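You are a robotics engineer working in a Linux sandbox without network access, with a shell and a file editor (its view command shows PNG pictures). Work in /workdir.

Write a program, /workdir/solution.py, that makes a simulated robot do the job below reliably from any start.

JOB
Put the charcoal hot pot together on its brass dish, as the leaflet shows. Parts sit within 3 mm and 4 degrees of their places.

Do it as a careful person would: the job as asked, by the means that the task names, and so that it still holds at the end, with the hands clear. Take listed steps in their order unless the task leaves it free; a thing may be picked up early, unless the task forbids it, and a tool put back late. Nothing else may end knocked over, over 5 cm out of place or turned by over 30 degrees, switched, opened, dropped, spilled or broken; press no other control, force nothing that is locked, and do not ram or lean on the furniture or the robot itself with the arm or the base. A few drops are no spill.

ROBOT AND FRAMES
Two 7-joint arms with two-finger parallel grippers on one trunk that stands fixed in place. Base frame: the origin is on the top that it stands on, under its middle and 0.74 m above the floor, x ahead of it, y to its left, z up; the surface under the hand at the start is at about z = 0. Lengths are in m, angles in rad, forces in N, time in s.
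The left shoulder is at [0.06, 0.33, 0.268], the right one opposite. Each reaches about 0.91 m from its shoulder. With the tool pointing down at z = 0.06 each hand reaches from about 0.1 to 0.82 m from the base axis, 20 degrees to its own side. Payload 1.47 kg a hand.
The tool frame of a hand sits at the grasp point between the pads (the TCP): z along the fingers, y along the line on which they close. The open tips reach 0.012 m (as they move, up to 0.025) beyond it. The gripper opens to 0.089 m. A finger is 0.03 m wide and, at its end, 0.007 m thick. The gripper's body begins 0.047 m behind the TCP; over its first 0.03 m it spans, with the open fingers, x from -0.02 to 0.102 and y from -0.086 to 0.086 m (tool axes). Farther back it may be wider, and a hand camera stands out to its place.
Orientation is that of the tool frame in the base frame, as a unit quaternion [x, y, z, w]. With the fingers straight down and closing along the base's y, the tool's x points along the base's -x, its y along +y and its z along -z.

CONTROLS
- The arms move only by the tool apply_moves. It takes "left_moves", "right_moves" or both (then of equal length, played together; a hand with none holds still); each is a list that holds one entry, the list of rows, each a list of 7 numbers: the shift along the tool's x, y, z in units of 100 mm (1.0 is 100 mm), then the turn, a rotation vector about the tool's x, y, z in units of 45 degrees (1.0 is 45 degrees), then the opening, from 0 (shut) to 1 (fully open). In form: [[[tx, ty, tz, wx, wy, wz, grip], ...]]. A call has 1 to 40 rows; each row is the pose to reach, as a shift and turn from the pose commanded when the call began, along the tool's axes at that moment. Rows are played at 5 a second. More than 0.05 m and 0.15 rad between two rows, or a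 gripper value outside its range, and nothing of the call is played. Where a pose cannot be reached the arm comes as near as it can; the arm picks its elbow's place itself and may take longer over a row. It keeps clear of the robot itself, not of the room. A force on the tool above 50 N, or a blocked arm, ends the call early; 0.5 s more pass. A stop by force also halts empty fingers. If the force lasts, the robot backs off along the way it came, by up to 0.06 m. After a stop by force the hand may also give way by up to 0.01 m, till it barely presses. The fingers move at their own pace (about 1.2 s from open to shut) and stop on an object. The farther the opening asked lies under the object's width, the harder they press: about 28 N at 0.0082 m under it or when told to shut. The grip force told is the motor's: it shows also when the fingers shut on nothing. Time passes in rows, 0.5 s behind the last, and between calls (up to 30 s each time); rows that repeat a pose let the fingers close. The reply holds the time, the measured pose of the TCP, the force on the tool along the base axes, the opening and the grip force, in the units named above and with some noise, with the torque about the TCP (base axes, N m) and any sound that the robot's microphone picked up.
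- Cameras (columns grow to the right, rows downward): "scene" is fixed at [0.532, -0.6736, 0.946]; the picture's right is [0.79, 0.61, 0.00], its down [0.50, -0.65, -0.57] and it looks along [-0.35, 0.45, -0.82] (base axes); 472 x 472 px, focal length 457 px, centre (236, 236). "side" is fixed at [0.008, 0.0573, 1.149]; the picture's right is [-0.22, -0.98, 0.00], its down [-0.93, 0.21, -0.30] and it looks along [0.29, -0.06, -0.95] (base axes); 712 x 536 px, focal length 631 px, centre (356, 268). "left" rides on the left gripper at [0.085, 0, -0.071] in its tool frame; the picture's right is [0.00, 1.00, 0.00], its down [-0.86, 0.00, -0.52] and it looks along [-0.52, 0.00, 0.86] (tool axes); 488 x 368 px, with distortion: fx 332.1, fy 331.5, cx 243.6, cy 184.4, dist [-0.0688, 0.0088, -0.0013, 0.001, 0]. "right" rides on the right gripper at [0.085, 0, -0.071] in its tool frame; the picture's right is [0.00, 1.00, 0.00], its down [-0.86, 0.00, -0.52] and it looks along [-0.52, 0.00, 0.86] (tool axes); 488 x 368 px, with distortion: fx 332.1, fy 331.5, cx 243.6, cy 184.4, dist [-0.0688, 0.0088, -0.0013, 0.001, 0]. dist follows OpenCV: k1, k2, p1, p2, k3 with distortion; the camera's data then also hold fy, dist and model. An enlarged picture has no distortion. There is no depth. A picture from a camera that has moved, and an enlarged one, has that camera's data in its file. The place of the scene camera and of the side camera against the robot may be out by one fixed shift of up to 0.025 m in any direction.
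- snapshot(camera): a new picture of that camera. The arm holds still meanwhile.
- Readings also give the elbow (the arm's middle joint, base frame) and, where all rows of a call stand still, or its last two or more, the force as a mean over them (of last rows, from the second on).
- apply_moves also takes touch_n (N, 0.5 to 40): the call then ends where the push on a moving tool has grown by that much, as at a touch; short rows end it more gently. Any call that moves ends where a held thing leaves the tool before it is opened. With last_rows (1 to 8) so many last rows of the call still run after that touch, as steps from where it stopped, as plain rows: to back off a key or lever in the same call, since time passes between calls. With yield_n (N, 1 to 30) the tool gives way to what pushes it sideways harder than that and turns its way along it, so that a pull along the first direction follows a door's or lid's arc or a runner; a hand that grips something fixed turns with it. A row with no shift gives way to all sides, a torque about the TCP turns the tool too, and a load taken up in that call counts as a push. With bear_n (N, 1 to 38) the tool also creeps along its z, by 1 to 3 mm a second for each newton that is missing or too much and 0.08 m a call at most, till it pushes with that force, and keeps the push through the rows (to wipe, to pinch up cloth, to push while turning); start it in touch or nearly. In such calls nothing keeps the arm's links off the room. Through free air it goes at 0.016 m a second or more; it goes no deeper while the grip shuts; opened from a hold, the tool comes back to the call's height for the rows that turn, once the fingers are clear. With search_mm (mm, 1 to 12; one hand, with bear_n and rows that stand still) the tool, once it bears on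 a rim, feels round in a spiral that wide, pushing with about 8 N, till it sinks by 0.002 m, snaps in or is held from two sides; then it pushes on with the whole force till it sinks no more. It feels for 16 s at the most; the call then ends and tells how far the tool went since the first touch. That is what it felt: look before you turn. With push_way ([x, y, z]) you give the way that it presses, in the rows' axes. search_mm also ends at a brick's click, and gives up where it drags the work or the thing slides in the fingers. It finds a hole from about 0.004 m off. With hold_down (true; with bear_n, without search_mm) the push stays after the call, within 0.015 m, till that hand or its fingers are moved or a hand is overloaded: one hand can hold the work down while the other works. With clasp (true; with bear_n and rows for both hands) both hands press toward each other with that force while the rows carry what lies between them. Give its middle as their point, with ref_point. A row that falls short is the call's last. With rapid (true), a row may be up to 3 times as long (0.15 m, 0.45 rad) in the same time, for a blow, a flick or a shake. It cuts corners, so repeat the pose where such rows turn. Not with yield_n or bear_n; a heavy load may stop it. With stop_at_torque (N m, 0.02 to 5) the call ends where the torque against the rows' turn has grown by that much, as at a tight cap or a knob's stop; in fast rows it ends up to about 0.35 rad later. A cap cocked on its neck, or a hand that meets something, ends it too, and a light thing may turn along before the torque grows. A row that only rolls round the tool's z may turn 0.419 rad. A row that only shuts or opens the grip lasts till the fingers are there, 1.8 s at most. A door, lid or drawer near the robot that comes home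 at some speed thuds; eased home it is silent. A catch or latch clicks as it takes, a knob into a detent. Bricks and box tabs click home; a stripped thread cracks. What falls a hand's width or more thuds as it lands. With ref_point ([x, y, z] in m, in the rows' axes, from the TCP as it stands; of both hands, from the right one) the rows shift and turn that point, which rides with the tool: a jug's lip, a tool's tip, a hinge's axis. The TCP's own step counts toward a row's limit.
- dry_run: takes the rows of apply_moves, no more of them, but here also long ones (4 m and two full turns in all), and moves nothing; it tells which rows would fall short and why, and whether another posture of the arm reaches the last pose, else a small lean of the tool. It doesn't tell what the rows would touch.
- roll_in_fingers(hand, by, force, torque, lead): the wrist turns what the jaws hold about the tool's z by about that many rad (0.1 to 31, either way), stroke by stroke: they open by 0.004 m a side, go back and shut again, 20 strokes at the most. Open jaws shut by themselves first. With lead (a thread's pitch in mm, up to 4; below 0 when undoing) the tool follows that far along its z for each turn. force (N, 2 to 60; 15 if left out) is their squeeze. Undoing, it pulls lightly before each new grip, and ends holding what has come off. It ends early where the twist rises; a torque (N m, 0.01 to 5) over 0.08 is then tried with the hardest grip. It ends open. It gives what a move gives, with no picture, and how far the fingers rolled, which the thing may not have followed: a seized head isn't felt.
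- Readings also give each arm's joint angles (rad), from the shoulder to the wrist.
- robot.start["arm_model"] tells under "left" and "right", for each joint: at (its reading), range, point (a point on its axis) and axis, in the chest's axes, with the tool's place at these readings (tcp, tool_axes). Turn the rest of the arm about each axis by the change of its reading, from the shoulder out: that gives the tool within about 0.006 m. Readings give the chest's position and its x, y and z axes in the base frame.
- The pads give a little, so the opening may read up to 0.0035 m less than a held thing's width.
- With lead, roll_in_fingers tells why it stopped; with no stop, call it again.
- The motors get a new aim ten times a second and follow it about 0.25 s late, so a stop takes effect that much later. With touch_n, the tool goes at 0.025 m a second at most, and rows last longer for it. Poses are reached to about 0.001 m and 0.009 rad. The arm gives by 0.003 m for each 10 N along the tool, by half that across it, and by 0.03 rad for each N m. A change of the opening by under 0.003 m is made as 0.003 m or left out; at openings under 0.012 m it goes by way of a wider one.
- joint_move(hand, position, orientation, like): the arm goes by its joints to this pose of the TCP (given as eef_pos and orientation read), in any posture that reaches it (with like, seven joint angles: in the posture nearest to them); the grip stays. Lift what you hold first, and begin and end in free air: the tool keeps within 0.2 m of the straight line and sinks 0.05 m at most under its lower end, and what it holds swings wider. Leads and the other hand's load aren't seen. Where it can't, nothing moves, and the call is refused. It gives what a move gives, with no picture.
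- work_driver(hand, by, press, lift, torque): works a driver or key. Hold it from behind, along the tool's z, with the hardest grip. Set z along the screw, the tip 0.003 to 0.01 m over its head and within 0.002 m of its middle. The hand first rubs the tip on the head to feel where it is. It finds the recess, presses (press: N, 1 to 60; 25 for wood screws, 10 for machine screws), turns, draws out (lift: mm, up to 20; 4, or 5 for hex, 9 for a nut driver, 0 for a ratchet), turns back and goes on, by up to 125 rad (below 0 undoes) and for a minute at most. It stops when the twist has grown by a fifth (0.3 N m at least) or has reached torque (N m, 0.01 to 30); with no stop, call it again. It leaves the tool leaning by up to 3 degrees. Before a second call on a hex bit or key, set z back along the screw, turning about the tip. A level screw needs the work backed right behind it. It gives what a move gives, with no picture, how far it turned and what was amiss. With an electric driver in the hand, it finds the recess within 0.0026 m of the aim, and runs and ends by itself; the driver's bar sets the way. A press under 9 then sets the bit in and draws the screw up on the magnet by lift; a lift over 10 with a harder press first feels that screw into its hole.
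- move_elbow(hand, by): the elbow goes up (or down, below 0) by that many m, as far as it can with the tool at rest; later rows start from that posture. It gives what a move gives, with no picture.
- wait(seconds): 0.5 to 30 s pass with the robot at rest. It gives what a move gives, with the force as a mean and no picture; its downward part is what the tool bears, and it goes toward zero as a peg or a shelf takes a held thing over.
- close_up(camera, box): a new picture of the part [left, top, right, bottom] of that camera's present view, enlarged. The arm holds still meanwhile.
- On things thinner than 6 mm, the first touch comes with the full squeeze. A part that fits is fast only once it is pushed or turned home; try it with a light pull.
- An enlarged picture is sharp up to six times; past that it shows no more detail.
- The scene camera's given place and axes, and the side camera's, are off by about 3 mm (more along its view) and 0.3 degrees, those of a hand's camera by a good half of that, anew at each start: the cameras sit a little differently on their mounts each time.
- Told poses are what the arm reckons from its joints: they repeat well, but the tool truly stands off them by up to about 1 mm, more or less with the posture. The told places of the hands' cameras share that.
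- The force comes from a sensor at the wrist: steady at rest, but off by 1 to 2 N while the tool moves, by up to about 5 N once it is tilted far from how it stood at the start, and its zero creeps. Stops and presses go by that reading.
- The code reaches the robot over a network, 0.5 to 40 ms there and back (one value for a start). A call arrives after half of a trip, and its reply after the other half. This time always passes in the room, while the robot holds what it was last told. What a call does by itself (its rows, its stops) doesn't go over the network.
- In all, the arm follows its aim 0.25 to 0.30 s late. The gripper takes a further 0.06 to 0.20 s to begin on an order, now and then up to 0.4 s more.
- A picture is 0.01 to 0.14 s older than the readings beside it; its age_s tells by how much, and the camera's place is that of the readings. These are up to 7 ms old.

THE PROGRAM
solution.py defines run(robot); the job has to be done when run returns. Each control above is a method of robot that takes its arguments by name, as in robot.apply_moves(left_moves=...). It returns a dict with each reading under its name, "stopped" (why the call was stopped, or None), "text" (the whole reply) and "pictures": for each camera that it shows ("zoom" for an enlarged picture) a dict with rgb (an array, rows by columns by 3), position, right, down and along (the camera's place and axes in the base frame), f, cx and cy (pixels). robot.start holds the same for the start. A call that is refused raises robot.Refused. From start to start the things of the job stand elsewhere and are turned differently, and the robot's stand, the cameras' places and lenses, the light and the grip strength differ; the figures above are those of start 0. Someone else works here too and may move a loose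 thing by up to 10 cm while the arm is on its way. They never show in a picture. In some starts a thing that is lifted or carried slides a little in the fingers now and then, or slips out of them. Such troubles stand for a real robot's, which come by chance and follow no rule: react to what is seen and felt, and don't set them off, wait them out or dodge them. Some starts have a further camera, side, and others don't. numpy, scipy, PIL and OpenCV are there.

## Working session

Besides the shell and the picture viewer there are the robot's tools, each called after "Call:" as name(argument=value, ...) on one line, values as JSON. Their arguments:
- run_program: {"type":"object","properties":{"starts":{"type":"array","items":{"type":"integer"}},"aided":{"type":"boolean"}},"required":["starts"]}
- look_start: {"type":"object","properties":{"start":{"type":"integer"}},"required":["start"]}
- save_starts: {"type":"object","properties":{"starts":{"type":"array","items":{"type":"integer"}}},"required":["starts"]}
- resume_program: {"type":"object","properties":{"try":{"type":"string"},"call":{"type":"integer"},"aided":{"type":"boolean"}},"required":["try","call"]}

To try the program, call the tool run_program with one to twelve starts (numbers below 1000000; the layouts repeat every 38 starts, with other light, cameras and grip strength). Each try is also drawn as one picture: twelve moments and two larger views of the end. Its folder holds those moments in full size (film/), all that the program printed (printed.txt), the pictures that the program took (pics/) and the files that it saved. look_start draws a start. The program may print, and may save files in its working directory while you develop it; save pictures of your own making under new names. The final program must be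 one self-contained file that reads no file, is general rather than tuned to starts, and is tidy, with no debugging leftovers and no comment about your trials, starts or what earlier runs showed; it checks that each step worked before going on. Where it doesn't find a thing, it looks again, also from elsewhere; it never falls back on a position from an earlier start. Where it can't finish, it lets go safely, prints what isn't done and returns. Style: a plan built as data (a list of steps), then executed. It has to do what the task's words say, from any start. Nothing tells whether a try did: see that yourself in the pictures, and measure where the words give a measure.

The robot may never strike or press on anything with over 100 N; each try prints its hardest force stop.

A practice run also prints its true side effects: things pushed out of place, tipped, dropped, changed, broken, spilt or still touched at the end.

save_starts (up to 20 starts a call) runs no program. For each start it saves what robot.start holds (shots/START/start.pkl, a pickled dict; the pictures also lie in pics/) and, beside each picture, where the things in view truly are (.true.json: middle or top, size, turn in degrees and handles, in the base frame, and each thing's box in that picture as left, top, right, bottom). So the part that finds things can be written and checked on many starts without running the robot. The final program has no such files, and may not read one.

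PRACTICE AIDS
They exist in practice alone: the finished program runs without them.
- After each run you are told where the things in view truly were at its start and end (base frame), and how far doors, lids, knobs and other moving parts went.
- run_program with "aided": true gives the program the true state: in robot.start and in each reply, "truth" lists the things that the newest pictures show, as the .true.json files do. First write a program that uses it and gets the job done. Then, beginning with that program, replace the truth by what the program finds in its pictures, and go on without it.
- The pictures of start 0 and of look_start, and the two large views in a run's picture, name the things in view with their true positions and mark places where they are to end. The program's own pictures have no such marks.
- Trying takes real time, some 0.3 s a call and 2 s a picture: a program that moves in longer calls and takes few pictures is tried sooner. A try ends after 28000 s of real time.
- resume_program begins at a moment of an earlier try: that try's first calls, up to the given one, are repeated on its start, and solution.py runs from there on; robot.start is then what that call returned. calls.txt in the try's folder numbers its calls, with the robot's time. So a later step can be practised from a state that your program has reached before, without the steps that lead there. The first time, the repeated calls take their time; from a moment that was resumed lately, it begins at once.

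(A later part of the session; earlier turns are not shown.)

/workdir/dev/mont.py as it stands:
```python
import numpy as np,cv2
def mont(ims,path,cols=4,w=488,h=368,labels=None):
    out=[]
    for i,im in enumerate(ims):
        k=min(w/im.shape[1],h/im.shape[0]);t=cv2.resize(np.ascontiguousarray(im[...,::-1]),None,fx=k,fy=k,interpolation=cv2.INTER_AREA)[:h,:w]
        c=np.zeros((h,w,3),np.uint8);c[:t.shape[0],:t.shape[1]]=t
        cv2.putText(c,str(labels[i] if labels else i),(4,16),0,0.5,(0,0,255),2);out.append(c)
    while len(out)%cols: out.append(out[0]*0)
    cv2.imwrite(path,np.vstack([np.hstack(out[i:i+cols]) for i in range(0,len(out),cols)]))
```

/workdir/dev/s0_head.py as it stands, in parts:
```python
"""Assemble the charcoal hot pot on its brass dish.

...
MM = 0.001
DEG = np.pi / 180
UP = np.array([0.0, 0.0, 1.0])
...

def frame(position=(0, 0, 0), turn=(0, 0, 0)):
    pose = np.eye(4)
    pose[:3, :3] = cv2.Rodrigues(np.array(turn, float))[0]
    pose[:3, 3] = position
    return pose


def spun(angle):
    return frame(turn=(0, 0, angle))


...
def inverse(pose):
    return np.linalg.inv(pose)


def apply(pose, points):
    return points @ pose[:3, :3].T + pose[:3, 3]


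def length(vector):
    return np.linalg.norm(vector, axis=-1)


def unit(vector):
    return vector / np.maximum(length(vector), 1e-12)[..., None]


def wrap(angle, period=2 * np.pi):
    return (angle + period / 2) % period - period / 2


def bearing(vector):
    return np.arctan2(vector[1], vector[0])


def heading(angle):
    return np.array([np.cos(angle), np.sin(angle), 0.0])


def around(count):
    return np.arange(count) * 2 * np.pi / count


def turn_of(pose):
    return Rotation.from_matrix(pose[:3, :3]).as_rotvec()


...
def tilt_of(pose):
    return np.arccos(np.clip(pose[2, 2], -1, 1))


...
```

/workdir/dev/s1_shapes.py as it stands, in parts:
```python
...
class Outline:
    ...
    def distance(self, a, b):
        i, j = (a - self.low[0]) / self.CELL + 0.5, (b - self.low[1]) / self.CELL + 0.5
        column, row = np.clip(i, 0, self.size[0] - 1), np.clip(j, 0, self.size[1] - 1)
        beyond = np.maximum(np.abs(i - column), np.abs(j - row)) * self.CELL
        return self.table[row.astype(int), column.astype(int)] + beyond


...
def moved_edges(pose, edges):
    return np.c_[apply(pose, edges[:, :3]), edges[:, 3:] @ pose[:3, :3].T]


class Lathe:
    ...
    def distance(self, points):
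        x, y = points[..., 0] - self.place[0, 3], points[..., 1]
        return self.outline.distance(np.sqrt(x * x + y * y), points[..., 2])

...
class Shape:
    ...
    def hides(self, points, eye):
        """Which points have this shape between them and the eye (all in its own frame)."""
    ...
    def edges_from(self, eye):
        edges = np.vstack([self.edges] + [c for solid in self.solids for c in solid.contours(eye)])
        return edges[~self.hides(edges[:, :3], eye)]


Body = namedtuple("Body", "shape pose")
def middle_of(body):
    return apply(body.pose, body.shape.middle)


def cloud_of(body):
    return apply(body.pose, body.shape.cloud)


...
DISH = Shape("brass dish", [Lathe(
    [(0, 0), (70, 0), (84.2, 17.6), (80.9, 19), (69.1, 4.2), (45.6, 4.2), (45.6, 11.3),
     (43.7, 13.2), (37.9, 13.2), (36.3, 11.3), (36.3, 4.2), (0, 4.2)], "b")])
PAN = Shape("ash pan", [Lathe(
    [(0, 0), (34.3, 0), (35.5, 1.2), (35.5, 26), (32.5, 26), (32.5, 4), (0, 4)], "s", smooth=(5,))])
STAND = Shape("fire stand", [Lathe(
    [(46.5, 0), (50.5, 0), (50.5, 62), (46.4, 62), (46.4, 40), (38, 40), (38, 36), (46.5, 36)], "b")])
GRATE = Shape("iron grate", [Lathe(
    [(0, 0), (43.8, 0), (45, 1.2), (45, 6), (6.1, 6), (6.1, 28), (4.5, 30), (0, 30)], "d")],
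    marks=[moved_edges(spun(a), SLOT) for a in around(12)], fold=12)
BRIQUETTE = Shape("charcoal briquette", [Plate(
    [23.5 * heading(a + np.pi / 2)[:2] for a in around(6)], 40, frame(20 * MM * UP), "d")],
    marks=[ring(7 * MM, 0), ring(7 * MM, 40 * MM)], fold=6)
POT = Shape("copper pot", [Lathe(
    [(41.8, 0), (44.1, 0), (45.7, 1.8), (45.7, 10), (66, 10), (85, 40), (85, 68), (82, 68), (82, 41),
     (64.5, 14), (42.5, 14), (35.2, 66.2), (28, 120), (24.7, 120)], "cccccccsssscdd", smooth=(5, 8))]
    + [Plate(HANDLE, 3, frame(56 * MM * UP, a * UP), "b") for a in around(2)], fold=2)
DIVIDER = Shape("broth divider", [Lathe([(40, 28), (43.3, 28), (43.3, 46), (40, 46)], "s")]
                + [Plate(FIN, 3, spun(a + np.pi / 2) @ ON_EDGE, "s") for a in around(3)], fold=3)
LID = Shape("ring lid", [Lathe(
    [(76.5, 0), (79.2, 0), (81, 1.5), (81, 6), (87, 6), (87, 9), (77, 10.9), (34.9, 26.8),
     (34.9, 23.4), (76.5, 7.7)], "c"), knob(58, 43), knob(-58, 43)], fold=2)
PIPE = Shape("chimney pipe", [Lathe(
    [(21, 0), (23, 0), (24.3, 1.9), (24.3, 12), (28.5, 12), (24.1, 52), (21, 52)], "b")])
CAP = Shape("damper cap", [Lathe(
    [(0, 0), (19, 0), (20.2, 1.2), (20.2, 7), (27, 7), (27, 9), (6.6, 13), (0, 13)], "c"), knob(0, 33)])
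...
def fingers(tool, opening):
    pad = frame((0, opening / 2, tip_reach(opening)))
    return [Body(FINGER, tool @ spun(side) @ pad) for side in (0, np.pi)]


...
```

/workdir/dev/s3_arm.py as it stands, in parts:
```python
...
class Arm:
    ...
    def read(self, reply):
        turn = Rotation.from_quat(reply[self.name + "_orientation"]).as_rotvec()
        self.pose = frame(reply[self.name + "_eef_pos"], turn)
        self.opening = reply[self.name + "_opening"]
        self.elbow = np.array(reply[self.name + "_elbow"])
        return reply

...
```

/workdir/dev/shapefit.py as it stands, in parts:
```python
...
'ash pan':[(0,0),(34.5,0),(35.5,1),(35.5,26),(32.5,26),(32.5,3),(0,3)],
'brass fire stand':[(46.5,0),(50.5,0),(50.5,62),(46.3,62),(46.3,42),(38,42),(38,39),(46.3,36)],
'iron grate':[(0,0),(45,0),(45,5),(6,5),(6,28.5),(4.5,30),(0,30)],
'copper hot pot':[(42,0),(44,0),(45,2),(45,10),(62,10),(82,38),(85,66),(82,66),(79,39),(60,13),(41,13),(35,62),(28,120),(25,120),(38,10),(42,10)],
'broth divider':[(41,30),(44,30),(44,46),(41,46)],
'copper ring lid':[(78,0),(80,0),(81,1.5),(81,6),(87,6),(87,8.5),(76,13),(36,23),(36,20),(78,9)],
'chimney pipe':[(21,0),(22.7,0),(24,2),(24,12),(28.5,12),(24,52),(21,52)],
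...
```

```bash
cd /workdir/dev; cat > s2_vision.py <<'EOF'
# ---------------------------------------------------------------- fitting shapes to pictures

def camera_pose(picture):
    pose = np.eye(4)
    pose[:3] = np.c_[picture["right"], picture["down"], picture["along"], picture["position"]]
    return frame(pose[:3, 3], turn_of(pose))


def ramp(value, zero, one):
    return np.clip((value - zero) / (one - zero), 0, 1)


def sample(image, pixels):
    return cv2.remap(image, pixels.astype(np.float32), None, cv2.INTER_LINEAR,
                     borderMode=cv2.BORDER_REPLICATE)


def colour_maps(rgb):
    """How well each pixel suits brass, copper, dark and steel, each from 0 to 1."""
    red, green, blue = cv2.split(cv2.GaussianBlur(rgb.astype(np.float32), (0, 0), 1) + 6)
    redness, yellowness = np.log(red / green), np.log(green / blue)
    brass = ramp(yellowness, 0.45, 0.75) * ramp(yellowness - 1.3 * redness, 0, 0.25)
    copper = ramp(redness, 0.38, 0.55) * ramp(yellowness - 1.3 * redness, 0.15, -0.1)
    dark = ramp(red, 150, 110) * ramp(redness + yellowness, 0.65, 0.4)
    steel = ramp(green, 45, 85) * ramp(redness + yellowness, 0.75, 0.45)
    return cv2.merge([brass, copper, dark, steel])


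class View:
    """An undistorted picture, with the poses of its camera and of the hand that bears it."""

    def __init__(self, picture, camera, tool, opening):
        self.rgb, self.focal = picture["rgb"], picture["f"]
        self.centre = np.array([picture["cx"], picture["cy"]]) - 0.5
        self.size = np.array(self.rgb.shape[1::-1])
        self.camera, self.tool = camera, tool
        self.fingers = fingers(tool, opening)
        self.colours = colour_maps(self.rgb)
        self.pyramid = [cv2.GaussianBlur(np.sqrt(self.rgb.astype(np.float32) + 5), (0, 0), 0.7)]
        for _ in range(3):
            self.pyramid.append(cv2.pyrDown(self.pyramid[-1]))

    @property
    def eye(self):
        return self.camera[:3, 3]

    def project(self, points):
        local = (points - self.eye) @ self.camera[:3, :3]
        return local[..., :2] / np.maximum(local[..., 2:], 0.01) * self.focal + self.centre

    def sees(self, points, blockers=()):
        pixels = self.project(points)
        seen = ((pixels > 3) & (pixels < self.size - 4)).all(1)
        for shape, pose in [*self.fingers, *blockers]:
            into = inverse(pose)
            seen[seen] = ~shape.hides(apply(into, points[seen]), apply(into, self.eye))
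        return seen

    def edges_of(self, body, blockers):
        """The body's edge samples that show in this view, in its own frame."""
        edges = body.shape.edges_from(apply(inverse(body.pose), self.eye))
        return edges[self.sees(apply(body.pose, edges[:, :3]), blockers)]

    def match(self, edges, spread):
        """Seek picture edges across the samples: gives normals, offsets (pixels) and weights."""
        level = int(np.clip(np.log2(spread / 2), 0, 3))
        pixels = self.project(edges[:, :3])
        along = unit(self.project(edges[:, :3] + 1e-5 * edges[:, 3:]) - pixels)
        normals = along[:, ::-1] * (1, -1)
        reach = int(2.5 * spread / 2 ** level + 2)
        steps = np.arange(-reach, reach + 0.1, 0.5)
        strip = pixels[:, None] / 2 ** level + steps[:, None] * normals[:, None]
        shades = sum(sample(self.pyramid[level], strip + k * along[:, None]) for k in (-1.5, 0, 1.5)) / 3
        slope = length(shades[:, 2:] - shades[:, :-2])
        before, here, after = slope[:, :-2], slope[:, 1:-1], slope[:, 2:]
        peak = (here > before) & (here >= after)
        between = peak * 0.25 * (before - after) / np.minimum(before - 2 * here + after, -1e-6)
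        offsets = (steps[2:-2] + between) * 2 ** level
        votes = peak * here ** 2 / (here ** 2 + 0.25 ** 2) * np.exp(-0.5 * (offsets / spread) ** 2)
        return normals, (votes * offsets).sum(1) / (votes.sum(1) + 1e-9), votes.max(1)

    def colour_match(self, body, blockers):
        """How well the picture suits the body's colour at each skin sample that shows."""
        shape, pose = body
        every = len(shape.skin) // 400 + 1
        skin, colours = shape.skin[::every], shape.colours[::every]
        seen = ~shape.hides(skin, apply(inverse(pose), self.eye))
        seen[seen] = self.sees(apply(pose, skin[seen]), blockers)
        column, row = np.round(self.project(apply(pose, skin[seen]))).astype(int).T
        return self.colours[row, column, colours[seen]]


# How far a fit may take a pose from its guess: x, y, z, tilt about x and y, yaw.
FREE = np.array([0.02, 0.02, 0.01, 0.3, 0.3, 0.3])
LEVEL = np.array([0.02, 0.02, 0.2 * MM, 0.002, 0.002, 0.1])
CONVINCING = 0.45  # the least quality of a fit that is believed


def fit(body, views, blockers=(), spread=4 * MM, slack=FREE, rounds=14):
    """Move the body until its edges lie on those of the pictures, from `spread` away at most."""
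    shape, pose = body
    gone = np.zeros(6)
    for turn in range(rounds):
        if turn % 5 == 0:
            shown = [(view, view.edges_of(Body(shape, pose), blockers)) for view in views]
        middle = apply(pose, shape.middle)
        normal_matrix, pull = np.diag(slack ** -2.0), -gone / slack ** 2
        for view, local in shown:
            if len(local) < 12:
                continue
            edges = moved_edges(pose, local)
            widest = max(spread * view.focal / length(middle - view.eye), 1.0)
            width = widest * (0.8 / widest) ** min(1, turn / (rounds - 3))
            normals, offsets, weights = view.match(edges, width)
            points = edges[:, :3]
            flow = (view.project(points + 1e-5 * np.eye(3)[:, None]) - view.project(points)) / 1e-5
            by_shift = (flow * normals).sum(2).T
            jacobian = np.c_[by_shift, np.cross(points - middle, by_shift)]
            weights = weights / (weights + 0.3) / (2.5 * width) ** 2
            normal_matrix += jacobian.T @ (jacobian * weights[:, None])
            pull += jacobian.T @ (weights * offsets)
        step = np.linalg.solve(normal_matrix, pull)
        gone += step
        pose = frame(middle + step[:3], step[3:]) @ frame(-middle) @ pose
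    return Body(shape, pose)


def quality(body, views, blockers=()):
    """How well edges and colours bear out that the body is there, from 0 to 1."""
    edge_votes, colour_votes = [np.zeros(8)], [np.zeros(2)]
    for view in views:
        edges = view.edges_of(body, blockers)
        if len(edges):
            width = max(0.7, 0.3 * MM * view.focal / length(middle_of(body) - view.eye))
            edge_votes.append(view.match(moved_edges(body.pose, edges), width)[2])
            colour_votes.append(view.colour_match(body, blockers))
    return np.concatenate(edge_votes).mean() * ramp(np.concatenate(colour_votes).mean(), 0.1, 0.65)


def best_turn(body, views, blockers=()):
    """The body, turned about its axis so that its handles, knobs, fins or corners match."""
    shape, pose = body
    if not shape.fold:
        return body
    turns = np.arange(0, 2 * np.pi / shape.fold, 5 * DEG)
    scores = np.zeros(len(turns))
    for view in views:
        if not view.sees(middle_of(body)[None])[0]:
            continue
        width = max(1.0, 1.2 * MM * view.focal / length(middle_of(body) - view.eye))
        edges = shape.edges_from(UP if apply(inverse(pose), view.eye)[2] > 0 else -UP)
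        edges = edges[np.abs((edges[:, :2] * edges[:, 3:5]).sum(1)) > 1e-4]
        for k, turn in enumerate(turns):
            scores[k] += view.match(moved_edges(pose @ spun(turn), edges), width)[2].sum()
    peaks = np.flatnonzero((scores >= np.roll(scores, 1)) & (scores >= np.roll(scores, -1)))
    rivals = [fit(Body(shape, pose @ spun(turns[k])), views, blockers, 2 * MM, rounds=7)
              for k in sorted(peaks, key=lambda k: -scores[k])[:2]]
    return max(rivals, key=lambda rival: quality(rival, views, blockers))


def best_fit(body, views, blockers=(), scatter=5 * MM):
    """Fit from several guesses about the given one; gives the quality and body of the best."""
    middle = middle_of(body)
    guesses = [np.eye(4)] + [frame(scatter * heading(a)) for a in around(4)]
    guesses += [frame(middle, 30 * scatter * heading(a)) @ frame(-middle) for a in around(4)]
    fits = [fit(body, views, blockers, 1.5 * MM)]
    fits += [fit(Body(body.shape, guess @ body.pose), views, blockers, 3 * MM) for guess in guesses]
    return max(((quality(found, views, blockers), found) for found in fits), key=lambda pair: pair[0])


@lru_cache(maxsize=None)
def template(shape, tilt, direction, turn):
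    """A shape's edges and colours as seen from above when it rests in that attitude."""
    pose = frame(turn=tilt * heading(direction)) @ spun(turn) @ frame(-shape.middle)
    pose[2, 3] -= apply(pose, shape.cloud)[:, 2].min()
    eye = apply(inverse(pose), 0.45 * UP)
    edges = moved_edges(pose, shape.edges_from(eye))
    edges = edges[np.abs(edges[:, 5]) < 0.8]
    picked = np.linspace(0, len(shape.skin) - 1, 300).astype(int)
    picked = picked[~shape.hides(shape.skin[picked], eye)]
    return pose, edges[::len(edges) // 160 + 1], apply(pose, shape.skin[picked]), shape.colours[picked]


def attitudes(shape, tilts):
    for tilt in tilts:
        directions = around(max(1, round(16 * np.sin(tilt * DEG))))
        turns = around(3) / 6 if shape is BRIQUETTE else [0.0]
        yield from itertools.product([tilt * DEG], directions, turns)


class Sweep:
    """Edges and colours of several views, laid over each other on level planes above the table."""
    CELL, LAYER, MARGIN = 3 * MM, 8 * MM, 40

    def __init__(self, views, low, high):
        self.views = views
        self.origin = np.array(low) - self.MARGIN * self.CELL
        self.cells = ((np.array(high) - low) / self.CELL).astype(int)
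        self.size = self.cells + 2 * self.MARGIN
        self.plans = [self.from_above(view) for view in views]
        self.layers = {}

    def from_above(self, view):
        """The view laid on the table: edge direction (2), colours (4) and where it shows (1)."""
        x, y = np.meshgrid(*[(np.arange(3 * count) - 1) * self.CELL / 3 for count in self.size])
        pixels = view.project(np.stack([x + self.origin[0], y + self.origin[1], 0 * x], -1))
        free = np.zeros(view.size[::-1], np.float32)
        free[4:-4, 4:-4] = 1
        for finger in view.fingers:
            for solid in finger.shape.solids:
                outline = view.project(apply(finger.pose, solid.edges[:, :3])).astype(np.int32)
                cv2.fillConvexPoly(free, cv2.convexHull(outline), 0)
        free = sample(cv2.erode(free, np.ones((11, 11))), pixels)
        shades = sample(view.pyramid[0], pixels)
        dx, dy = (cv2.Sobel(shades, -1, *order, scale=1 / 8) for order in ((1, 0), (0, 1)))
        xx, yy, xy = (dx * dx).sum(2), (dy * dy).sum(2), (dx * dy).sum(2)
        direction = np.dstack([xx - yy, 2 * xy]) / (xx + yy + 0.25 ** 2)[..., None]
        plan = np.dstack([cv2.GaussianBlur(direction, (0, 0), 1.2), sample(view.colours, pixels),
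                          np.ones_like(free)]) * free[..., None]
        return cv2.resize(plan, tuple(self.size), interpolation=cv2.INTER_AREA)

    def layer(self, index):
        if index not in self.layers:
            total = 0
            for view, plan in zip(self.views, self.plans):
                share = index * self.LAYER / view.eye[2]
                warp = np.c_[np.eye(2) * (1 - share), share * (view.eye[:2] - self.origin) / self.CELL]
                total = total + cv2.warpAffine(plan, warp, tuple(self.size))
            self.layers[index] = np.moveaxis(total[..., :6] / (total[..., 6:] + 0.15), 2, 0).copy()
        return self.layers[index]

    def under(self, point):
        """What the views show at this offset from every place of the searched area."""
        column, row = np.round(point[:2] / self.CELL).astype(int) + self.MARGIN
        layer = self.layer(round(point[2] / self.LAYER))
        return layer[:, row:row + self.cells[1], column:column + self.cells[0]]

    def guesses(self, shape, attitude, floor):
        """The likeliest places of the shape in one attitude, as pairs of score and body."""
        pose, edges, skin, colours = template(shape, *attitude)
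        edge_score, colour_score = np.zeros((2, *self.cells[::-1]), np.float32)
        for edge in edges:
            maps, angle = self.under(edge[:3] + floor * UP), 2 * bearing(edge[3:])
            edge_score -= cv2.addWeighted(maps[0], np.cos(angle), maps[1], np.sin(angle), 0)
        for point, colour in zip(skin, colours):
            colour_score += self.under(point + floor * UP)[2 + colour]
        score = edge_score / len(edges) * ramp(colour_score / len(skin), 0.1, 0.7)
        for _ in range(3):
            _, best, _, cell = cv2.minMaxLoc(score)
            place = self.origin + (np.array(cell) + self.MARGIN) * self.CELL
            yield best, Body(shape, frame((*place, floor)) @ pose)
            cv2.circle(score, cell, 5, -1, -1)

    def find(self, shape, others, tilts, floors=(5 * MM,), tries=5):
        """Search for a shape clear of the other bodies; gives the best quality and body."""
        guesses = [guess for attitude in attitudes(shape, tilts) for floor in floors
                   for guess in self.guesses(shape, attitude, floor)]
        ranked = (body for _, body in sorted(guesses, key=lambda pair: -pair[0])
                  if not overlaps(body, others))
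        best = (0.0, None)
        for body in itertools.islice(ranked, tries):
            views = [view for view in self.views if view.sees(cloud_of(body)[::20]).mean() > 0.3]
            body = best_turn(fit(body, views, others, 3 * MM, rounds=10), views, others)
            if not overlaps(body, others):
                best = max(best, (quality(body, views, others), body), key=lambda pair: pair[0])
        return best


def overlaps(body, others):
    """Whether a body would stick in the table or in another body."""
    points = cloud_of(body)[::3]
    if points[:, 2].min() < -8 * MM:
        return True
    return any((shape.distance(apply(inverse(pose), points)) < 0).mean() > 0.1 for shape, pose in others
               if length(middle_of(body) - apply(pose, shape.middle)) < body.shape.bound + shape.bound)


EOF
cat > lib.py <<'EOF'
import os
os.environ['OMP_NUM_THREADS']=os.environ['OPENBLAS_NUM_THREADS']='1'
for _f in ('s0_head','s1_shapes','s2_vision','s3_arm','s4_job'):
    if os.path.exists(f'/workdir/dev/{_f}.py'): exec(compile(open(f'/workdir/dev/{_f}.py').read(),f'/workdir/dev/{_f}.py','exec'))
import pickle,glob,time,sys,json
from mont import mont
TN={'brass dish':DISH,'ash pan':PAN,'brass fire stand':STAND,'iron grate':GRATE,'charcoal briquette':BRIQUETTE,'copper hot pot':POT,'broth divider':DIVIDER,'copper ring lid':LID,'chimney pipe':PIPE,'damper cap':CAP}
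NT={v:k for k,v in TN.items()}
def mkview(d): return View(d['picture'],d['pose'],d['tool'],d['opening'])
def err(body,t):
    c=apply(body.pose,body.shape.middle+[0,0.0183*(body.shape is DIVIDER),0])
    f=body.shape.fold
    return ((c-t['centre'])*1000).round(1),round(tilt_of(body.pose)/DEG-t['tilt'],1),round(wrap(bearing(body.pose[:3,0])/DEG-t['yaw'],360/f),1) if f else 0
def draw(view,bodies,blockers=()):
    im=view.rgb.copy()
    for b in bodies:
        e=view.edges_of(b,blockers)
        if len(e)==0: continue
        e=moved_edges(b.pose,e);w=view.match(e,1)[2]
        for (x,y),q in zip(view.project(e[:,:3]),w): im[int(round(y)),int(round(x))]=(0,255,0) if q>.3 else (0,60,255)
    return im
EOF
cat > test_survey.py <<'EOF'
from lib import *
Q={s:[] for s in NT}
for f in sorted(glob.glob('../runs/00[78]*/survey.pkl')):
    V,T=pickle.load(open(f,'rb'));t0=time.time()
    V=[mkview(v) for v in V];sw=Sweep(V,(0.06,-0.78),(0.6,0.72));t1=time.time()
    found=[];out=[]
    for s in (DISH,POT,LID,STAND,GRATE,CAP,BRIQUETTE,PIPE,PAN,DIVIDER):
        q,b=sw.find(s,found,(0,),tries=3)
        if q<0.5 or s is PIPE:
            q2,b2=sw.find(s,found,(22,65,90),tries=4);out.append(f'[{s.name} {q:.2f} {q2:.2f}]')
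            if q2>q:q,b=q2,b2
        if b is None: out.append(s.name+' NONE');continue
        found.append(b);e=err(b,T[NT[s]]);Q[s].append(round(float(q),2))
        if length(e[0])>4 or abs(e[1])>3 or abs(e[2])>4: out.append(f'{s.name} {q:.2f} {e[0]} {e[1]} {e[2]}')
    print(f.split('/')[2],f'{t1-t0:.1f} {time.time()-t1:.1f}',out)
for s in Q: print(s.name,Q[s])
EOF
python3 test_survey.py
```

```text
007_start6 2.1 10.6 ['[fire stand 0.38 0.28]', '[damper cap 0.41 0.68]', '[chimney pipe 0.00 0.33]', 'chimney pipe 0.33 [  36.6 -102.5    4.1] 26.0 0', '[ash pan 0.49 0.44]']
008_start1 2.8 11.7 ['[fire stand 0.29 0.29]', '[damper cap 0.40 0.41]', 'damper cap 0.41 [-1.1  0.6 -3.9] 0.7 0', '[chimney pipe 0.25 0.31]', 'chimney pipe 0.31 [-120.3 -183.6   -2.9] 64.8 0']
008_start14 2.7 13.5 ['[ring lid 0.45 0.16]', 'ring lid 0.45 [ 1.5 -1.5 -4.7] 0.3 0.2', '[fire stand 0.29 0.30]', 'fire stand 0.30 [ 147.4 -360.2   20.2] 63.1 0', 'iron grate 0.85 [ 1.2 -1.8 -4.7] -0.0 0.5', '[damper cap 0.37 0.32]', 'damper cap 0.37 [-129.8  951.   -10.4] 3.5 0', '[chimney pipe 0.37 0.44]', 'chimney pipe 0.44 [ -46.5 -194.7    1.7] 73.6 0', 'broth divider 0.77 [-19.8  22.5  -7.6] -0.4 0.1']
008_start18 2.7 7.5 ['ring lid 0.61 [-3.4 -0.9 -5.3] 0.6 -0.2', '[fire stand 0.47 0.29]', '[damper cap 0.38 0.38]', 'damper cap 0.38 [-3.3 -0.6 -3.5] 0.4 0', '[chimney pipe 0.27 0.30]', 'chimney pipe 0.30 [ 1.5 -6.6  3.2] 26.8 0', 'ash pan 0.67 [-3.3 -0.6 -2.5] 1.7 0', 'broth divider 0.58 [-35.   -2.   -5.2] -0.2 0.3']
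008_start2 1.9 8.4 ['brass dish 0.50 [3.  1.8 3.7] 0.5 0', '[fire stand 0.29 0.22]', 'fire stand 0.29 [-4.9 -1.   0.1] -5.1 0', '[damper cap 0.39 0.37]', 'charcoal briquette 0.50 [2.9 1.4 4.8] 2.6 -0.1', '[chimney pipe 0.00 0.27]', 'chimney pipe 0.27 [-186.6 -145.7   -5.6] 65.3 0', '[ash pan 0.47 0.47]', 'ash pan 0.47 [4.4 0.  6.1] -1.1 0']
008_start20 1.8 8.8 ['[damper cap 0.26 0.29]', 'damper cap 0.29 [ 168.1 -195.6    6.6] 57.0 0', '[chimney pipe 0.29 0.30]', 'chimney pipe 0.30 [ -64.8 -181.6   -3.7] 65.7 0', '[broth divider 0.46 0.38]', 'broth divider 0.46 [-31.3   8.5   2.5] -6.5 -6.4']
008_start23 1.8 6.5 ['[fire stand 0.43 0.30]', 'charcoal briquette 0.54 [-1.3 -1.9 -1.7] -5.5 0.5', '[chimney pipe 0.00 0.36]', 'chimney pipe 0.36 [-142.4 -188.5    0.3] 63.8 0', 'ash pan 0.58 [ 3.4 -0.   2.8] 0.9 0']
008_start24 1.7 7.0 ['[fire stand 0.39 0.29]', '[chimney pipe 0.00 0.33]', 'chimney pipe 0.33 [ -43.1 -224.2   -2.6] 67.7 0']
008_start3 1.8 6.6 ['[fire stand 0.35 0.28]', 'fire stand 0.35 [-7.6  2.5  1.4] -7.2 0', 'iron grate 0.52 [ 1.5 -0.7 -3.5] -5.5 1.4', '[chimney pipe 0.26 0.22]', 'chimney pipe 0.26 [ -64.3 -210.5   -4.9] 4.3 0', 'broth divider 0.66 [19.5 25.7 -0.7] -0.0 0.5']
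008_start5 1.9 6.8 ['copper pot 0.55 [-1.3 -0.8 -3.7] 0.2 0.0', '[fire stand 0.26 0.30]', 'fire stand 0.30 [ 175.2 -357.6   10.3] 24.5 0', 'charcoal briquette 0.71 [-1.7 -1.  -3.5] 0.4 -0.1', '[chimney pipe 0.00 0.36]', 'chimney pipe 0.36 [ -94.5 -214.     4.1] 59.9 0', 'ash pan 0.80 [-1.9 -1.3 -3.3] -0.5 0', 'broth divider 0.78 [-17.   25.3   2.9] -0.5 -0.4']
008_start7 1.9 7.7 ['[fire stand 0.42 0.29]', '[damper cap 0.44 0.46]', '[chimney pipe 0.27 0.31]', 'chimney pipe 0.31 [ -54.2 -177.9   -2.8] 64.5 0', '[ash pan 0.45 0.50]', 'ash pan 0.50 [ 66.2 266.8  10.7] 73.0 0', 'broth divider 0.69 [-19.1  24.   -2. ] 0.1 0.4']
008_start8 2.2 11.9 ['[copper pot 0.45 0.15]', '[fire stand 0.42 0.24]', '[chimney pipe 0.24 0.29]', 'chimney pipe 0.29 [ -36.2 -181.4   -0.8] 67.5 0', '[broth divider 0.44 0.38]', 'broth divider 0.44 [-32.1  11.1   6.4] -0.9 -1.7']
brass dish [0.62, 0.66, 0.66, 0.57, 0.5, 0.65, 0.61, 0.58, 0.62, 0.64, 0.61, 0.57]
ash pan [0.49, 0.71, 0.66, 0.67, 0.47, 0.65, 0.58, 0.63, 0.58, 0.8, 0.5, 0.57]
fire stand [0.38, 0.29, 0.3, 0.47, 0.29, 0.53, 0.43, 0.39, 0.35, 0.3, 0.42, 0.42]
iron grate [0.8, 0.82, 0.85, 0.68, 0.71, 0.75, 0.74, 0.71, 0.52, 0.86, 0.69, 0.77]
charcoal briquette [0.65, 0.81, 0.74, 0.72, 0.5, 0.77, 0.54, 0.72, 0.71, 0.71, 0.75, 0.59]
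copper pot [0.79, 0.76, 0.68, 0.73, 0.66, 0.7, 0.75, 0.7, 0.65, 0.55, 0.74, 0.45]
broth divider [0.71, 0.73, 0.77, 0.58, 0.6, 0.46, 0.83, 0.71, 0.66, 0.78, 0.69, 0.44]
ring lid [0.67, 0.69, 0.45, 0.61, 0.67, 0.69, 0.64, 0.7, 0.72, 0.71, 0.61, 0.74]
chimney pipe [0.33, 0.31, 0.44, 0.3, 0.27, 0.3, 0.36, 0.33, 0.26, 0.36, 0.31, 0.29]
damper cap [0.68, 0.41, 0.37, 0.38, 0.39, 0.29, 0.65, 0.57, 0.66, 0.63, 0.46, 0.64]
```

```bash
cd /workdir; ls; ls dev runs; wc -l dev/*.py; cat dev/s0_head.py dev/s1_shapes.py
```

```text
dev
pics
runs
shots
solution.py
start0
summ.py
dev:
base0.py
lib.py
mont.py
s0_head.py
s1_shapes.py
s2_stub.py
s2_vision.py
s3_arm.py
shapefit.py
t_survey.py
test_survey.py

runs:
003_start0
004_start0
005_start4
006_start21
007_start6
008_start1
008_start13
008_start14
008_start18
008_start2
008_start20
008_start23
008_start24
008_start3
008_start5
008_start7
008_start8
   43 dev/base0.py
   21 dev/lib.py
    9 dev/mont.py
   98 dev/s0_head.py
  234 dev/s1_shapes.py
    5 dev/s2_stub.py
  277 dev/s2_vision.py
  132 dev/s3_arm.py
   92 dev/shapefit.py
   18 dev/t_survey.py
   16 dev/test_survey.py
  945 total
"""Assemble the charcoal hot pot on its brass dish.

The hand cameras find each part by fitting its known shape to the edges in the pictures.
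One hand fetches a part while the other watches it being lined up over its seat.
PLAN, near the end of the file, lists the steps; run() carries them out.
"""
import itertools
from collections import namedtuple
from functools import lru_cache

import cv2
import numpy as np
from scipy.spatial.transform import Rotation

MM = 0.001
DEG = np.pi / 180
UP = np.array([0.0, 0.0, 1.0])


class Trouble(Exception):
    """A step did not go as meant; it may be tried again."""


# ---------------------------------------------------------------- poses (4 x 4 matrices)

def frame(position=(0, 0, 0), turn=(0, 0, 0)):
    pose = np.eye(4)
    pose[:3, :3] = cv2.Rodrigues(np.array(turn, float))[0]
    pose[:3, 3] = position
    return pose


def spun(angle):
    return frame(turn=(0, 0, angle))


def pitched(angle):
    return frame(turn=(0, angle, 0))


def inverse(pose):
    return np.linalg.inv(pose)


def apply(pose, points):
    return points @ pose[:3, :3].T + pose[:3, 3]


def length(vector):
    return np.linalg.norm(vector, axis=-1)


def unit(vector):
    return vector / np.maximum(length(vector), 1e-12)[..., None]


def wrap(angle, period=2 * np.pi):
    return (angle + period / 2) % period - period / 2


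def bearing(vector):
    return np.arctan2(vector[1], vector[0])


def heading(angle):
    return np.array([np.cos(angle), np.sin(angle), 0.0])


def around(count):
    return np.arange(count) * 2 * np.pi / count


def turn_of(pose):
    return Rotation.from_matrix(pose[:3, :3]).as_rotvec()


def swing(start, end):
    """The shortest rotation (as a vector) that takes one direction to another."""
    axis = np.cross(start, end)
    return unit(axis) * np.arctan2(length(axis), start @ end)


def tilt_of(pose):
    return np.arccos(np.clip(pose[2, 2], -1, 1))


def yaw_of(pose):
    return np.arctan2(pose[1, 0] - pose[0, 1], pose[0, 0] + pose[1, 1])


FLIP = frame(turn=(np.pi, 0, 0))


def pointing_down(position, yaw, pitch=0.0):
    """A tool pose with the fingers down and the camera on the side that yaw names."""
    return frame(position, (0, 0, yaw)) @ FLIP @ pitched(pitch)


# ---------------------------------------------------------------- shapes (given in mm)

COLOURS = "bcds"  # brass, copper, dark, steel


class Outline:
    """A table of the signed distance to a polygon."""
    CELL = 0.25 * MM

    def __init__(self, corners):
        self.low = corners.min(0) - 30 * MM
        self.size = ((corners.max(0) + 30 * MM - self.low) / self.CELL).astype(int)
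        inside = np.zeros(self.size[::-1], np.uint8)
        cells = np.round((corners - self.low) / self.CELL * 16).astype(np.int32)
        cv2.fillPoly(inside, [cells], 1, shift=4)
        self.table = self.CELL * (cv2.distanceTransform(1 - inside, cv2.DIST_L2, 5)
                                  - cv2.distanceTransform(inside, cv2.DIST_L2, 5) + inside)

    def distance(self, a, b):
        i, j = (a - self.low[0]) / self.CELL + 0.5, (b - self.low[1]) / self.CELL + 0.5
        column, row = np.clip(i, 0, self.size[0] - 1), np.clip(j, 0, self.size[1] - 1)
        beyond = np.maximum(np.abs(i - column), np.abs(j - row)) * self.CELL
        return self.table[row.astype(int), column.astype(int)] + beyond


def ring(radius, z, step=3 * MM):
    """Samples of a level circle, as rows of point and tangent."""
    a = around(int(np.clip(2 * np.pi * radius / step, 12, 108)))
    return np.c_[radius * np.cos(a), radius * np.sin(a), z + 0 * a, -np.sin(a), np.cos(a), 0 * a]


def line(start, end, step=3 * MM):
    count = max(1, round(length(end - start) / step))
    share = (np.arange(count)[:, None] + 0.5) / count
    return np.c_[start + share * (end - start), np.tile(unit(end - start), (count, 1))]


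def loop(corners):
    return np.vstack([line(a, b) for a, b in zip(corners, np.roll(corners, -1, 0))])


def moved_edges(pose, edges):
    return np.c_[apply(pose, edges[:, :3]), edges[:, 3:] @ pose[:3, :3].T]


class Lathe:
    """A profile (r, z) turned about an upright axis at x; smooth corners show no edge."""

    def __init__(self, profile, colours, smooth=(), x=0.0):
        corners = np.array(profile) * MM
        self.place = frame((x * MM, 0, 0))
        self.sides = list(zip(corners, np.roll(corners, -1, 0)))
        on_axis = corners[0, 0] == 0
        self.outline = Outline(np.vstack([corners, corners[::-1] * (-1, 1)]) if on_axis else corners)
        rings = [ring(r, z) for k, (r, z) in enumerate(corners) if r > 0 and k not in smooth]
        self.edges = moved_edges(self.place, np.vstack(rings))
        skin = [(ring(r, z, 5 * MM)[:, :3], COLOURS.index(colour))
                for (a, b), colour in zip(self.sides, itertools.cycle(colours))
                for r, z in line(a, b, 4 * MM)[:, :2] if r > 0]
        self.skin = apply(self.place, np.vstack([points for points, _ in skin]))
        self.colours = np.concatenate([[colour] * len(points) for points, colour in skin])

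    def distance(self, points):
        x, y = points[..., 0] - self.place[0, 3], points[..., 1]
        return self.outline.distance(np.sqrt(x * x + y * y), points[..., 2])

    def contours(self, eye):
        """The lines along which the outer walls turn away from the eye."""
        eye = eye - self.place[:3, 3]
        for (r0, z0), (r1, z1) in self.sides:
            if z1 - z0 > 3 * MM:
                cosine = (r0 + (r1 - r0) * (eye[2] - z0) / (z1 - z0)) / max(length(eye[:2]), 1e-9)
                for side in (-1, 1) if abs(cosine) < 1 else ():
                    out = heading(bearing(eye) + side * np.arccos(cosine))
                    yield moved_edges(self.place, line(r0 * out + z0 * UP, r1 * out + z1 * UP))


class Plate:
    """A polygon in the x-y plane of a frame, with a thickness."""

    def __init__(self, polygon, thickness, place, colour):
        corners = np.array(polygon) * MM
        self.half = thickness * MM / 2
        self.into = inverse(place)
        self.outline = Outline(corners)
        low, high = (np.c_[corners, np.full(len(corners), z)] for z in (-self.half, self.half))
        posts = [line(a, b) for a, b in zip(low, high)] if thickness > 8 else []
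        self.edges = moved_edges(place, np.vstack([loop(low), loop(high)] + posts))
        (x0, y0), (x1, y1) = corners.min(0), corners.max(0)
        grid = np.mgrid[x0:x1:4 * MM, y0:y1:4 * MM, 0:1].reshape(3, -1).T
        grid = grid[self.outline.distance(grid[:, 0], grid[:, 1]) < -MM]
        walls = [loop(low)[:, :3] + rise for rise in line(0 * UP, 2 * self.half * UP, 5 * MM)[:, :3]]
        self.skin = apply(place, np.vstack([grid - self.half * UP, grid + self.half * UP] + walls))
        self.colours = np.full(len(self.skin), COLOURS.index(colour))

    def distance(self, points):
        local = apply(self.into, points)
        return np.maximum(self.outline.distance(local[..., 0], local[..., 1]),
                          np.abs(local[..., 2]) - self.half)

    def contours(self, eye):
        return ()


class Shape:
    """A rigid union of solids. It looks the same in `fold` turns about z (0: in all)."""

    def __init__(self, name, solids, marks=(), fold=0):
        self.name, self.solids, self.fold = name, solids, fold
        self.edges = np.vstack([solid.edges for solid in solids] + list(marks))
        self.skin = np.vstack([solid.skin for solid in solids])
        self.colours = np.concatenate([solid.colours for solid in solids])
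        self.cloud = np.vstack([self.edges[:, :3], self.skin[::3]])
        low, high = self.cloud.min(0), self.cloud.max(0)
        self.middle = (low[2] + high[2]) / 2 * UP
        self.height = high[2]
        self.radius = length(self.cloud[:, :2]).max()
        self.bound = length(self.cloud - self.middle).max()

    def distance(self, points):
        return np.minimum.reduce([solid.distance(points) for solid in self.solids])

    def hides(self, points, eye):
        """Which points have this shape between them and the eye (all in its own frame)."""
        rays = unit(eye - points)
        along = ((self.middle - points) * rays).sum(1)
        half = np.sqrt(np.maximum(self.bound ** 2 - length(self.middle - points) ** 2 + along ** 2, 0))
        gone = np.maximum(along - half, 0.7 * MM)
        end = np.minimum(along + half, length(eye - points))
        hidden = np.zeros(len(points), bool)
        active = np.flatnonzero(gone < end)
        while len(active):
            steps = gone[active, None] + np.arange(6) * 1.2 * MM
            gaps = self.distance(points[active, None] + steps[..., None] * rays[active, None])
            hidden[active] = gaps.min(1) < -0.2 * MM
            gone[active] = steps[:, -1] + np.maximum(gaps[:, -1], 1.2 * MM)
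            active = active[~hidden[active] & (gone[active] < end[active])]
        return hidden

    def edges_from(self, eye):
        edges = np.vstack([self.edges] + [c for solid in self.solids for c in solid.contours(eye)])
        return edges[~self.hides(edges[:, :3], eye)]


Body = namedtuple("Body", "shape pose")


def middle_of(body):
    return apply(body.pose, body.shape.middle)


def cloud_of(body):
    return apply(body.pose, body.shape.cloud)


def clearance(points, bodies, enough=0.03):
    """The least distance from the points to the bodies, up to `enough`."""
    for shape, pose in bodies:
        near = points[length(points - apply(pose, shape.middle)) < shape.bound + enough]
        if len(near):
            enough = min(enough, shape.distance(apply(inverse(pose), near)).min())
    return enough


def knob(x, top):
    return Lathe([(0, top - 22), (6.2, top - 22), (8.9, top - 7.7), (8.5, top - 2), (0, top)],
                 "d", smooth=(1, 2), x=x)


ON_EDGE = frame(turn=(np.pi / 2, 0, 0))  # puts a plate's polygon into the x-z plane
SLOT = loop(np.array([(17, -2, 6), (38, -2, 6), (38, 2, 6), (17, 2, 6)]) * MM)
HANDLE = [(83, 18.5), (98, 18.5), (104.7, 15.7), (107.5, 9), (107.5, -9), (104.7, -15.7),
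          (98, -18.5), (83, -18.5), (83, -13.5), (99, -13.5), (102.5, -10), (102.5, 10),
          (99, 13.5), (83, 13.5)]
FIN = [(44.5, 0), (63, 0), (80, 24), (80, 46), (42, 46), (41.5, 28)]

DISH = Shape("brass dish", [Lathe(
    [(0, 0), (70, 0), (84.2, 17.6), (80.9, 19), (69.1, 4.2), (45.6, 4.2), (45.6, 11.3),
     (43.7, 13.2), (37.9, 13.2), (36.3, 11.3), (36.3, 4.2), (0, 4.2)], "b")])
PAN = Shape("ash pan", [Lathe(
    [(0, 0), (34.3, 0), (35.5, 1.2), (35.5, 26), (32.5, 26), (32.5, 4), (0, 4)], "s", smooth=(5,))])
STAND = Shape("fire stand", [Lathe(
    [(46.5, 0), (50.5, 0), (50.5, 62), (46.4, 62), (46.4, 40), (38, 40), (38, 36), (46.5, 36)], "b")])
GRATE = Shape("iron grate", [Lathe(
    [(0, 0), (43.8, 0), (45, 1.2), (45, 6), (6.1, 6), (6.1, 28), (4.5, 30), (0, 30)], "d")],
    marks=[moved_edges(spun(a), SLOT) for a in around(12)], fold=12)
BRIQUETTE = Shape("charcoal briquette", [Plate(
    [23.5 * heading(a + np.pi / 2)[:2] for a in around(6)], 40, frame(20 * MM * UP), "d")],
    marks=[ring(7 * MM, 0), ring(7 * MM, 40 * MM)], fold=6)
POT = Shape("copper pot", [Lathe(
    [(41.8, 0), (44.1, 0), (45.7, 1.8), (45.7, 10), (66, 10), (85, 40), (85, 68), (82, 68), (82, 41),
     (64.5, 14), (42.5, 14), (35.2, 66.2), (28, 120), (24.7, 120)], "cccccccsssscdd", smooth=(5, 8))]
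    + [Plate(HANDLE, 3, frame(56 * MM * UP, a * UP), "b") for a in around(2)], fold=2)
DIVIDER = Shape("broth divider", [Lathe([(40, 28), (43.3, 28), (43.3, 46), (40, 46)], "s")]
                + [Plate(FIN, 3, spun(a + np.pi / 2) @ ON_EDGE, "s") for a in around(3)], fold=3)
LID = Shape("ring lid", [Lathe(
    [(76.5, 0), (79.2, 0), (81, 1.5), (81, 6), (87, 6), (87, 9), (77, 10.9), (34.9, 26.8),
     (34.9, 23.4), (76.5, 7.7)], "c"), knob(58, 43), knob(-58, 43)], fold=2)
PIPE = Shape("chimney pipe", [Lathe(
    [(21, 0), (23, 0), (24.3, 1.9), (24.3, 12), (28.5, 12), (24.1, 52), (21, 52)], "b")])
CAP = Shape("damper cap", [Lathe(
    [(0, 0), (19, 0), (20.2, 1.2), (20.2, 7), (27, 7), (27, 9), (6.6, 13), (0, 13)], "c"), knob(0, 33)])

# The gripper. A finger's origin is at the tip of its pad, which faces -y.
FULL_OPENING = 0.089
ACROSS = spun(np.pi / 2) @ ON_EDGE  # puts a plate's polygon into the y-z plane
FINGER = Shape("finger", [
    Plate([(0, 0), (7, 0), (7, -44), (0, -44)], 30, ACROSS, "d"),
    Plate([(7, -9), (13.5, -9), (13.5, -44), (7, -44)], 17, ACROSS, "d"),
    Plate([(3, -44), (17, -44), (21, -52), (10, -66), (0, -66)], 27, ACROSS, "d"),
    Plate([(21, -52), (41, -72), (41, -84), (10, -84), (10, -66)], 18, ACROSS, "d")])
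PALM = Shape("palm", [
    Plate([(-20, -44), (20, -44), (28, -62), (38, -130), (45, -150), (45, -230), (-45, -230),
           (-45, -150), (-38, -130), (-28, -62)], 100, ON_EDGE, "s"),
    Plate([(-54, -76), (-30, -76), (-30, -130), (-54, -130)], 34, ON_EDGE, "d"),
    Plate([(30, -108), (70, -80), (66, -70), (90, -56), (108, -90), (84, -106), (30, -128)],
          28, ON_EDGE, "d")])


def tip_reach(opening):
    """How far the fingertips stand beyond the TCP; the fingers swing on links."""
    return np.sqrt(0.055 ** 2 - (opening / 2 - 0.009) ** 2) - 0.030


def fingers(tool, opening):
    pad = frame((0, opening / 2, tip_reach(opening)))
    return [Body(FINGER, tool @ spun(side) @ pad) for side in (0, np.pi)]


def hand_cloud(tool, opening):
    return np.vstack([cloud_of(finger)[::2] for finger in fingers(tool, opening)]
                     + [apply(tool, PALM.cloud[::3])])
```

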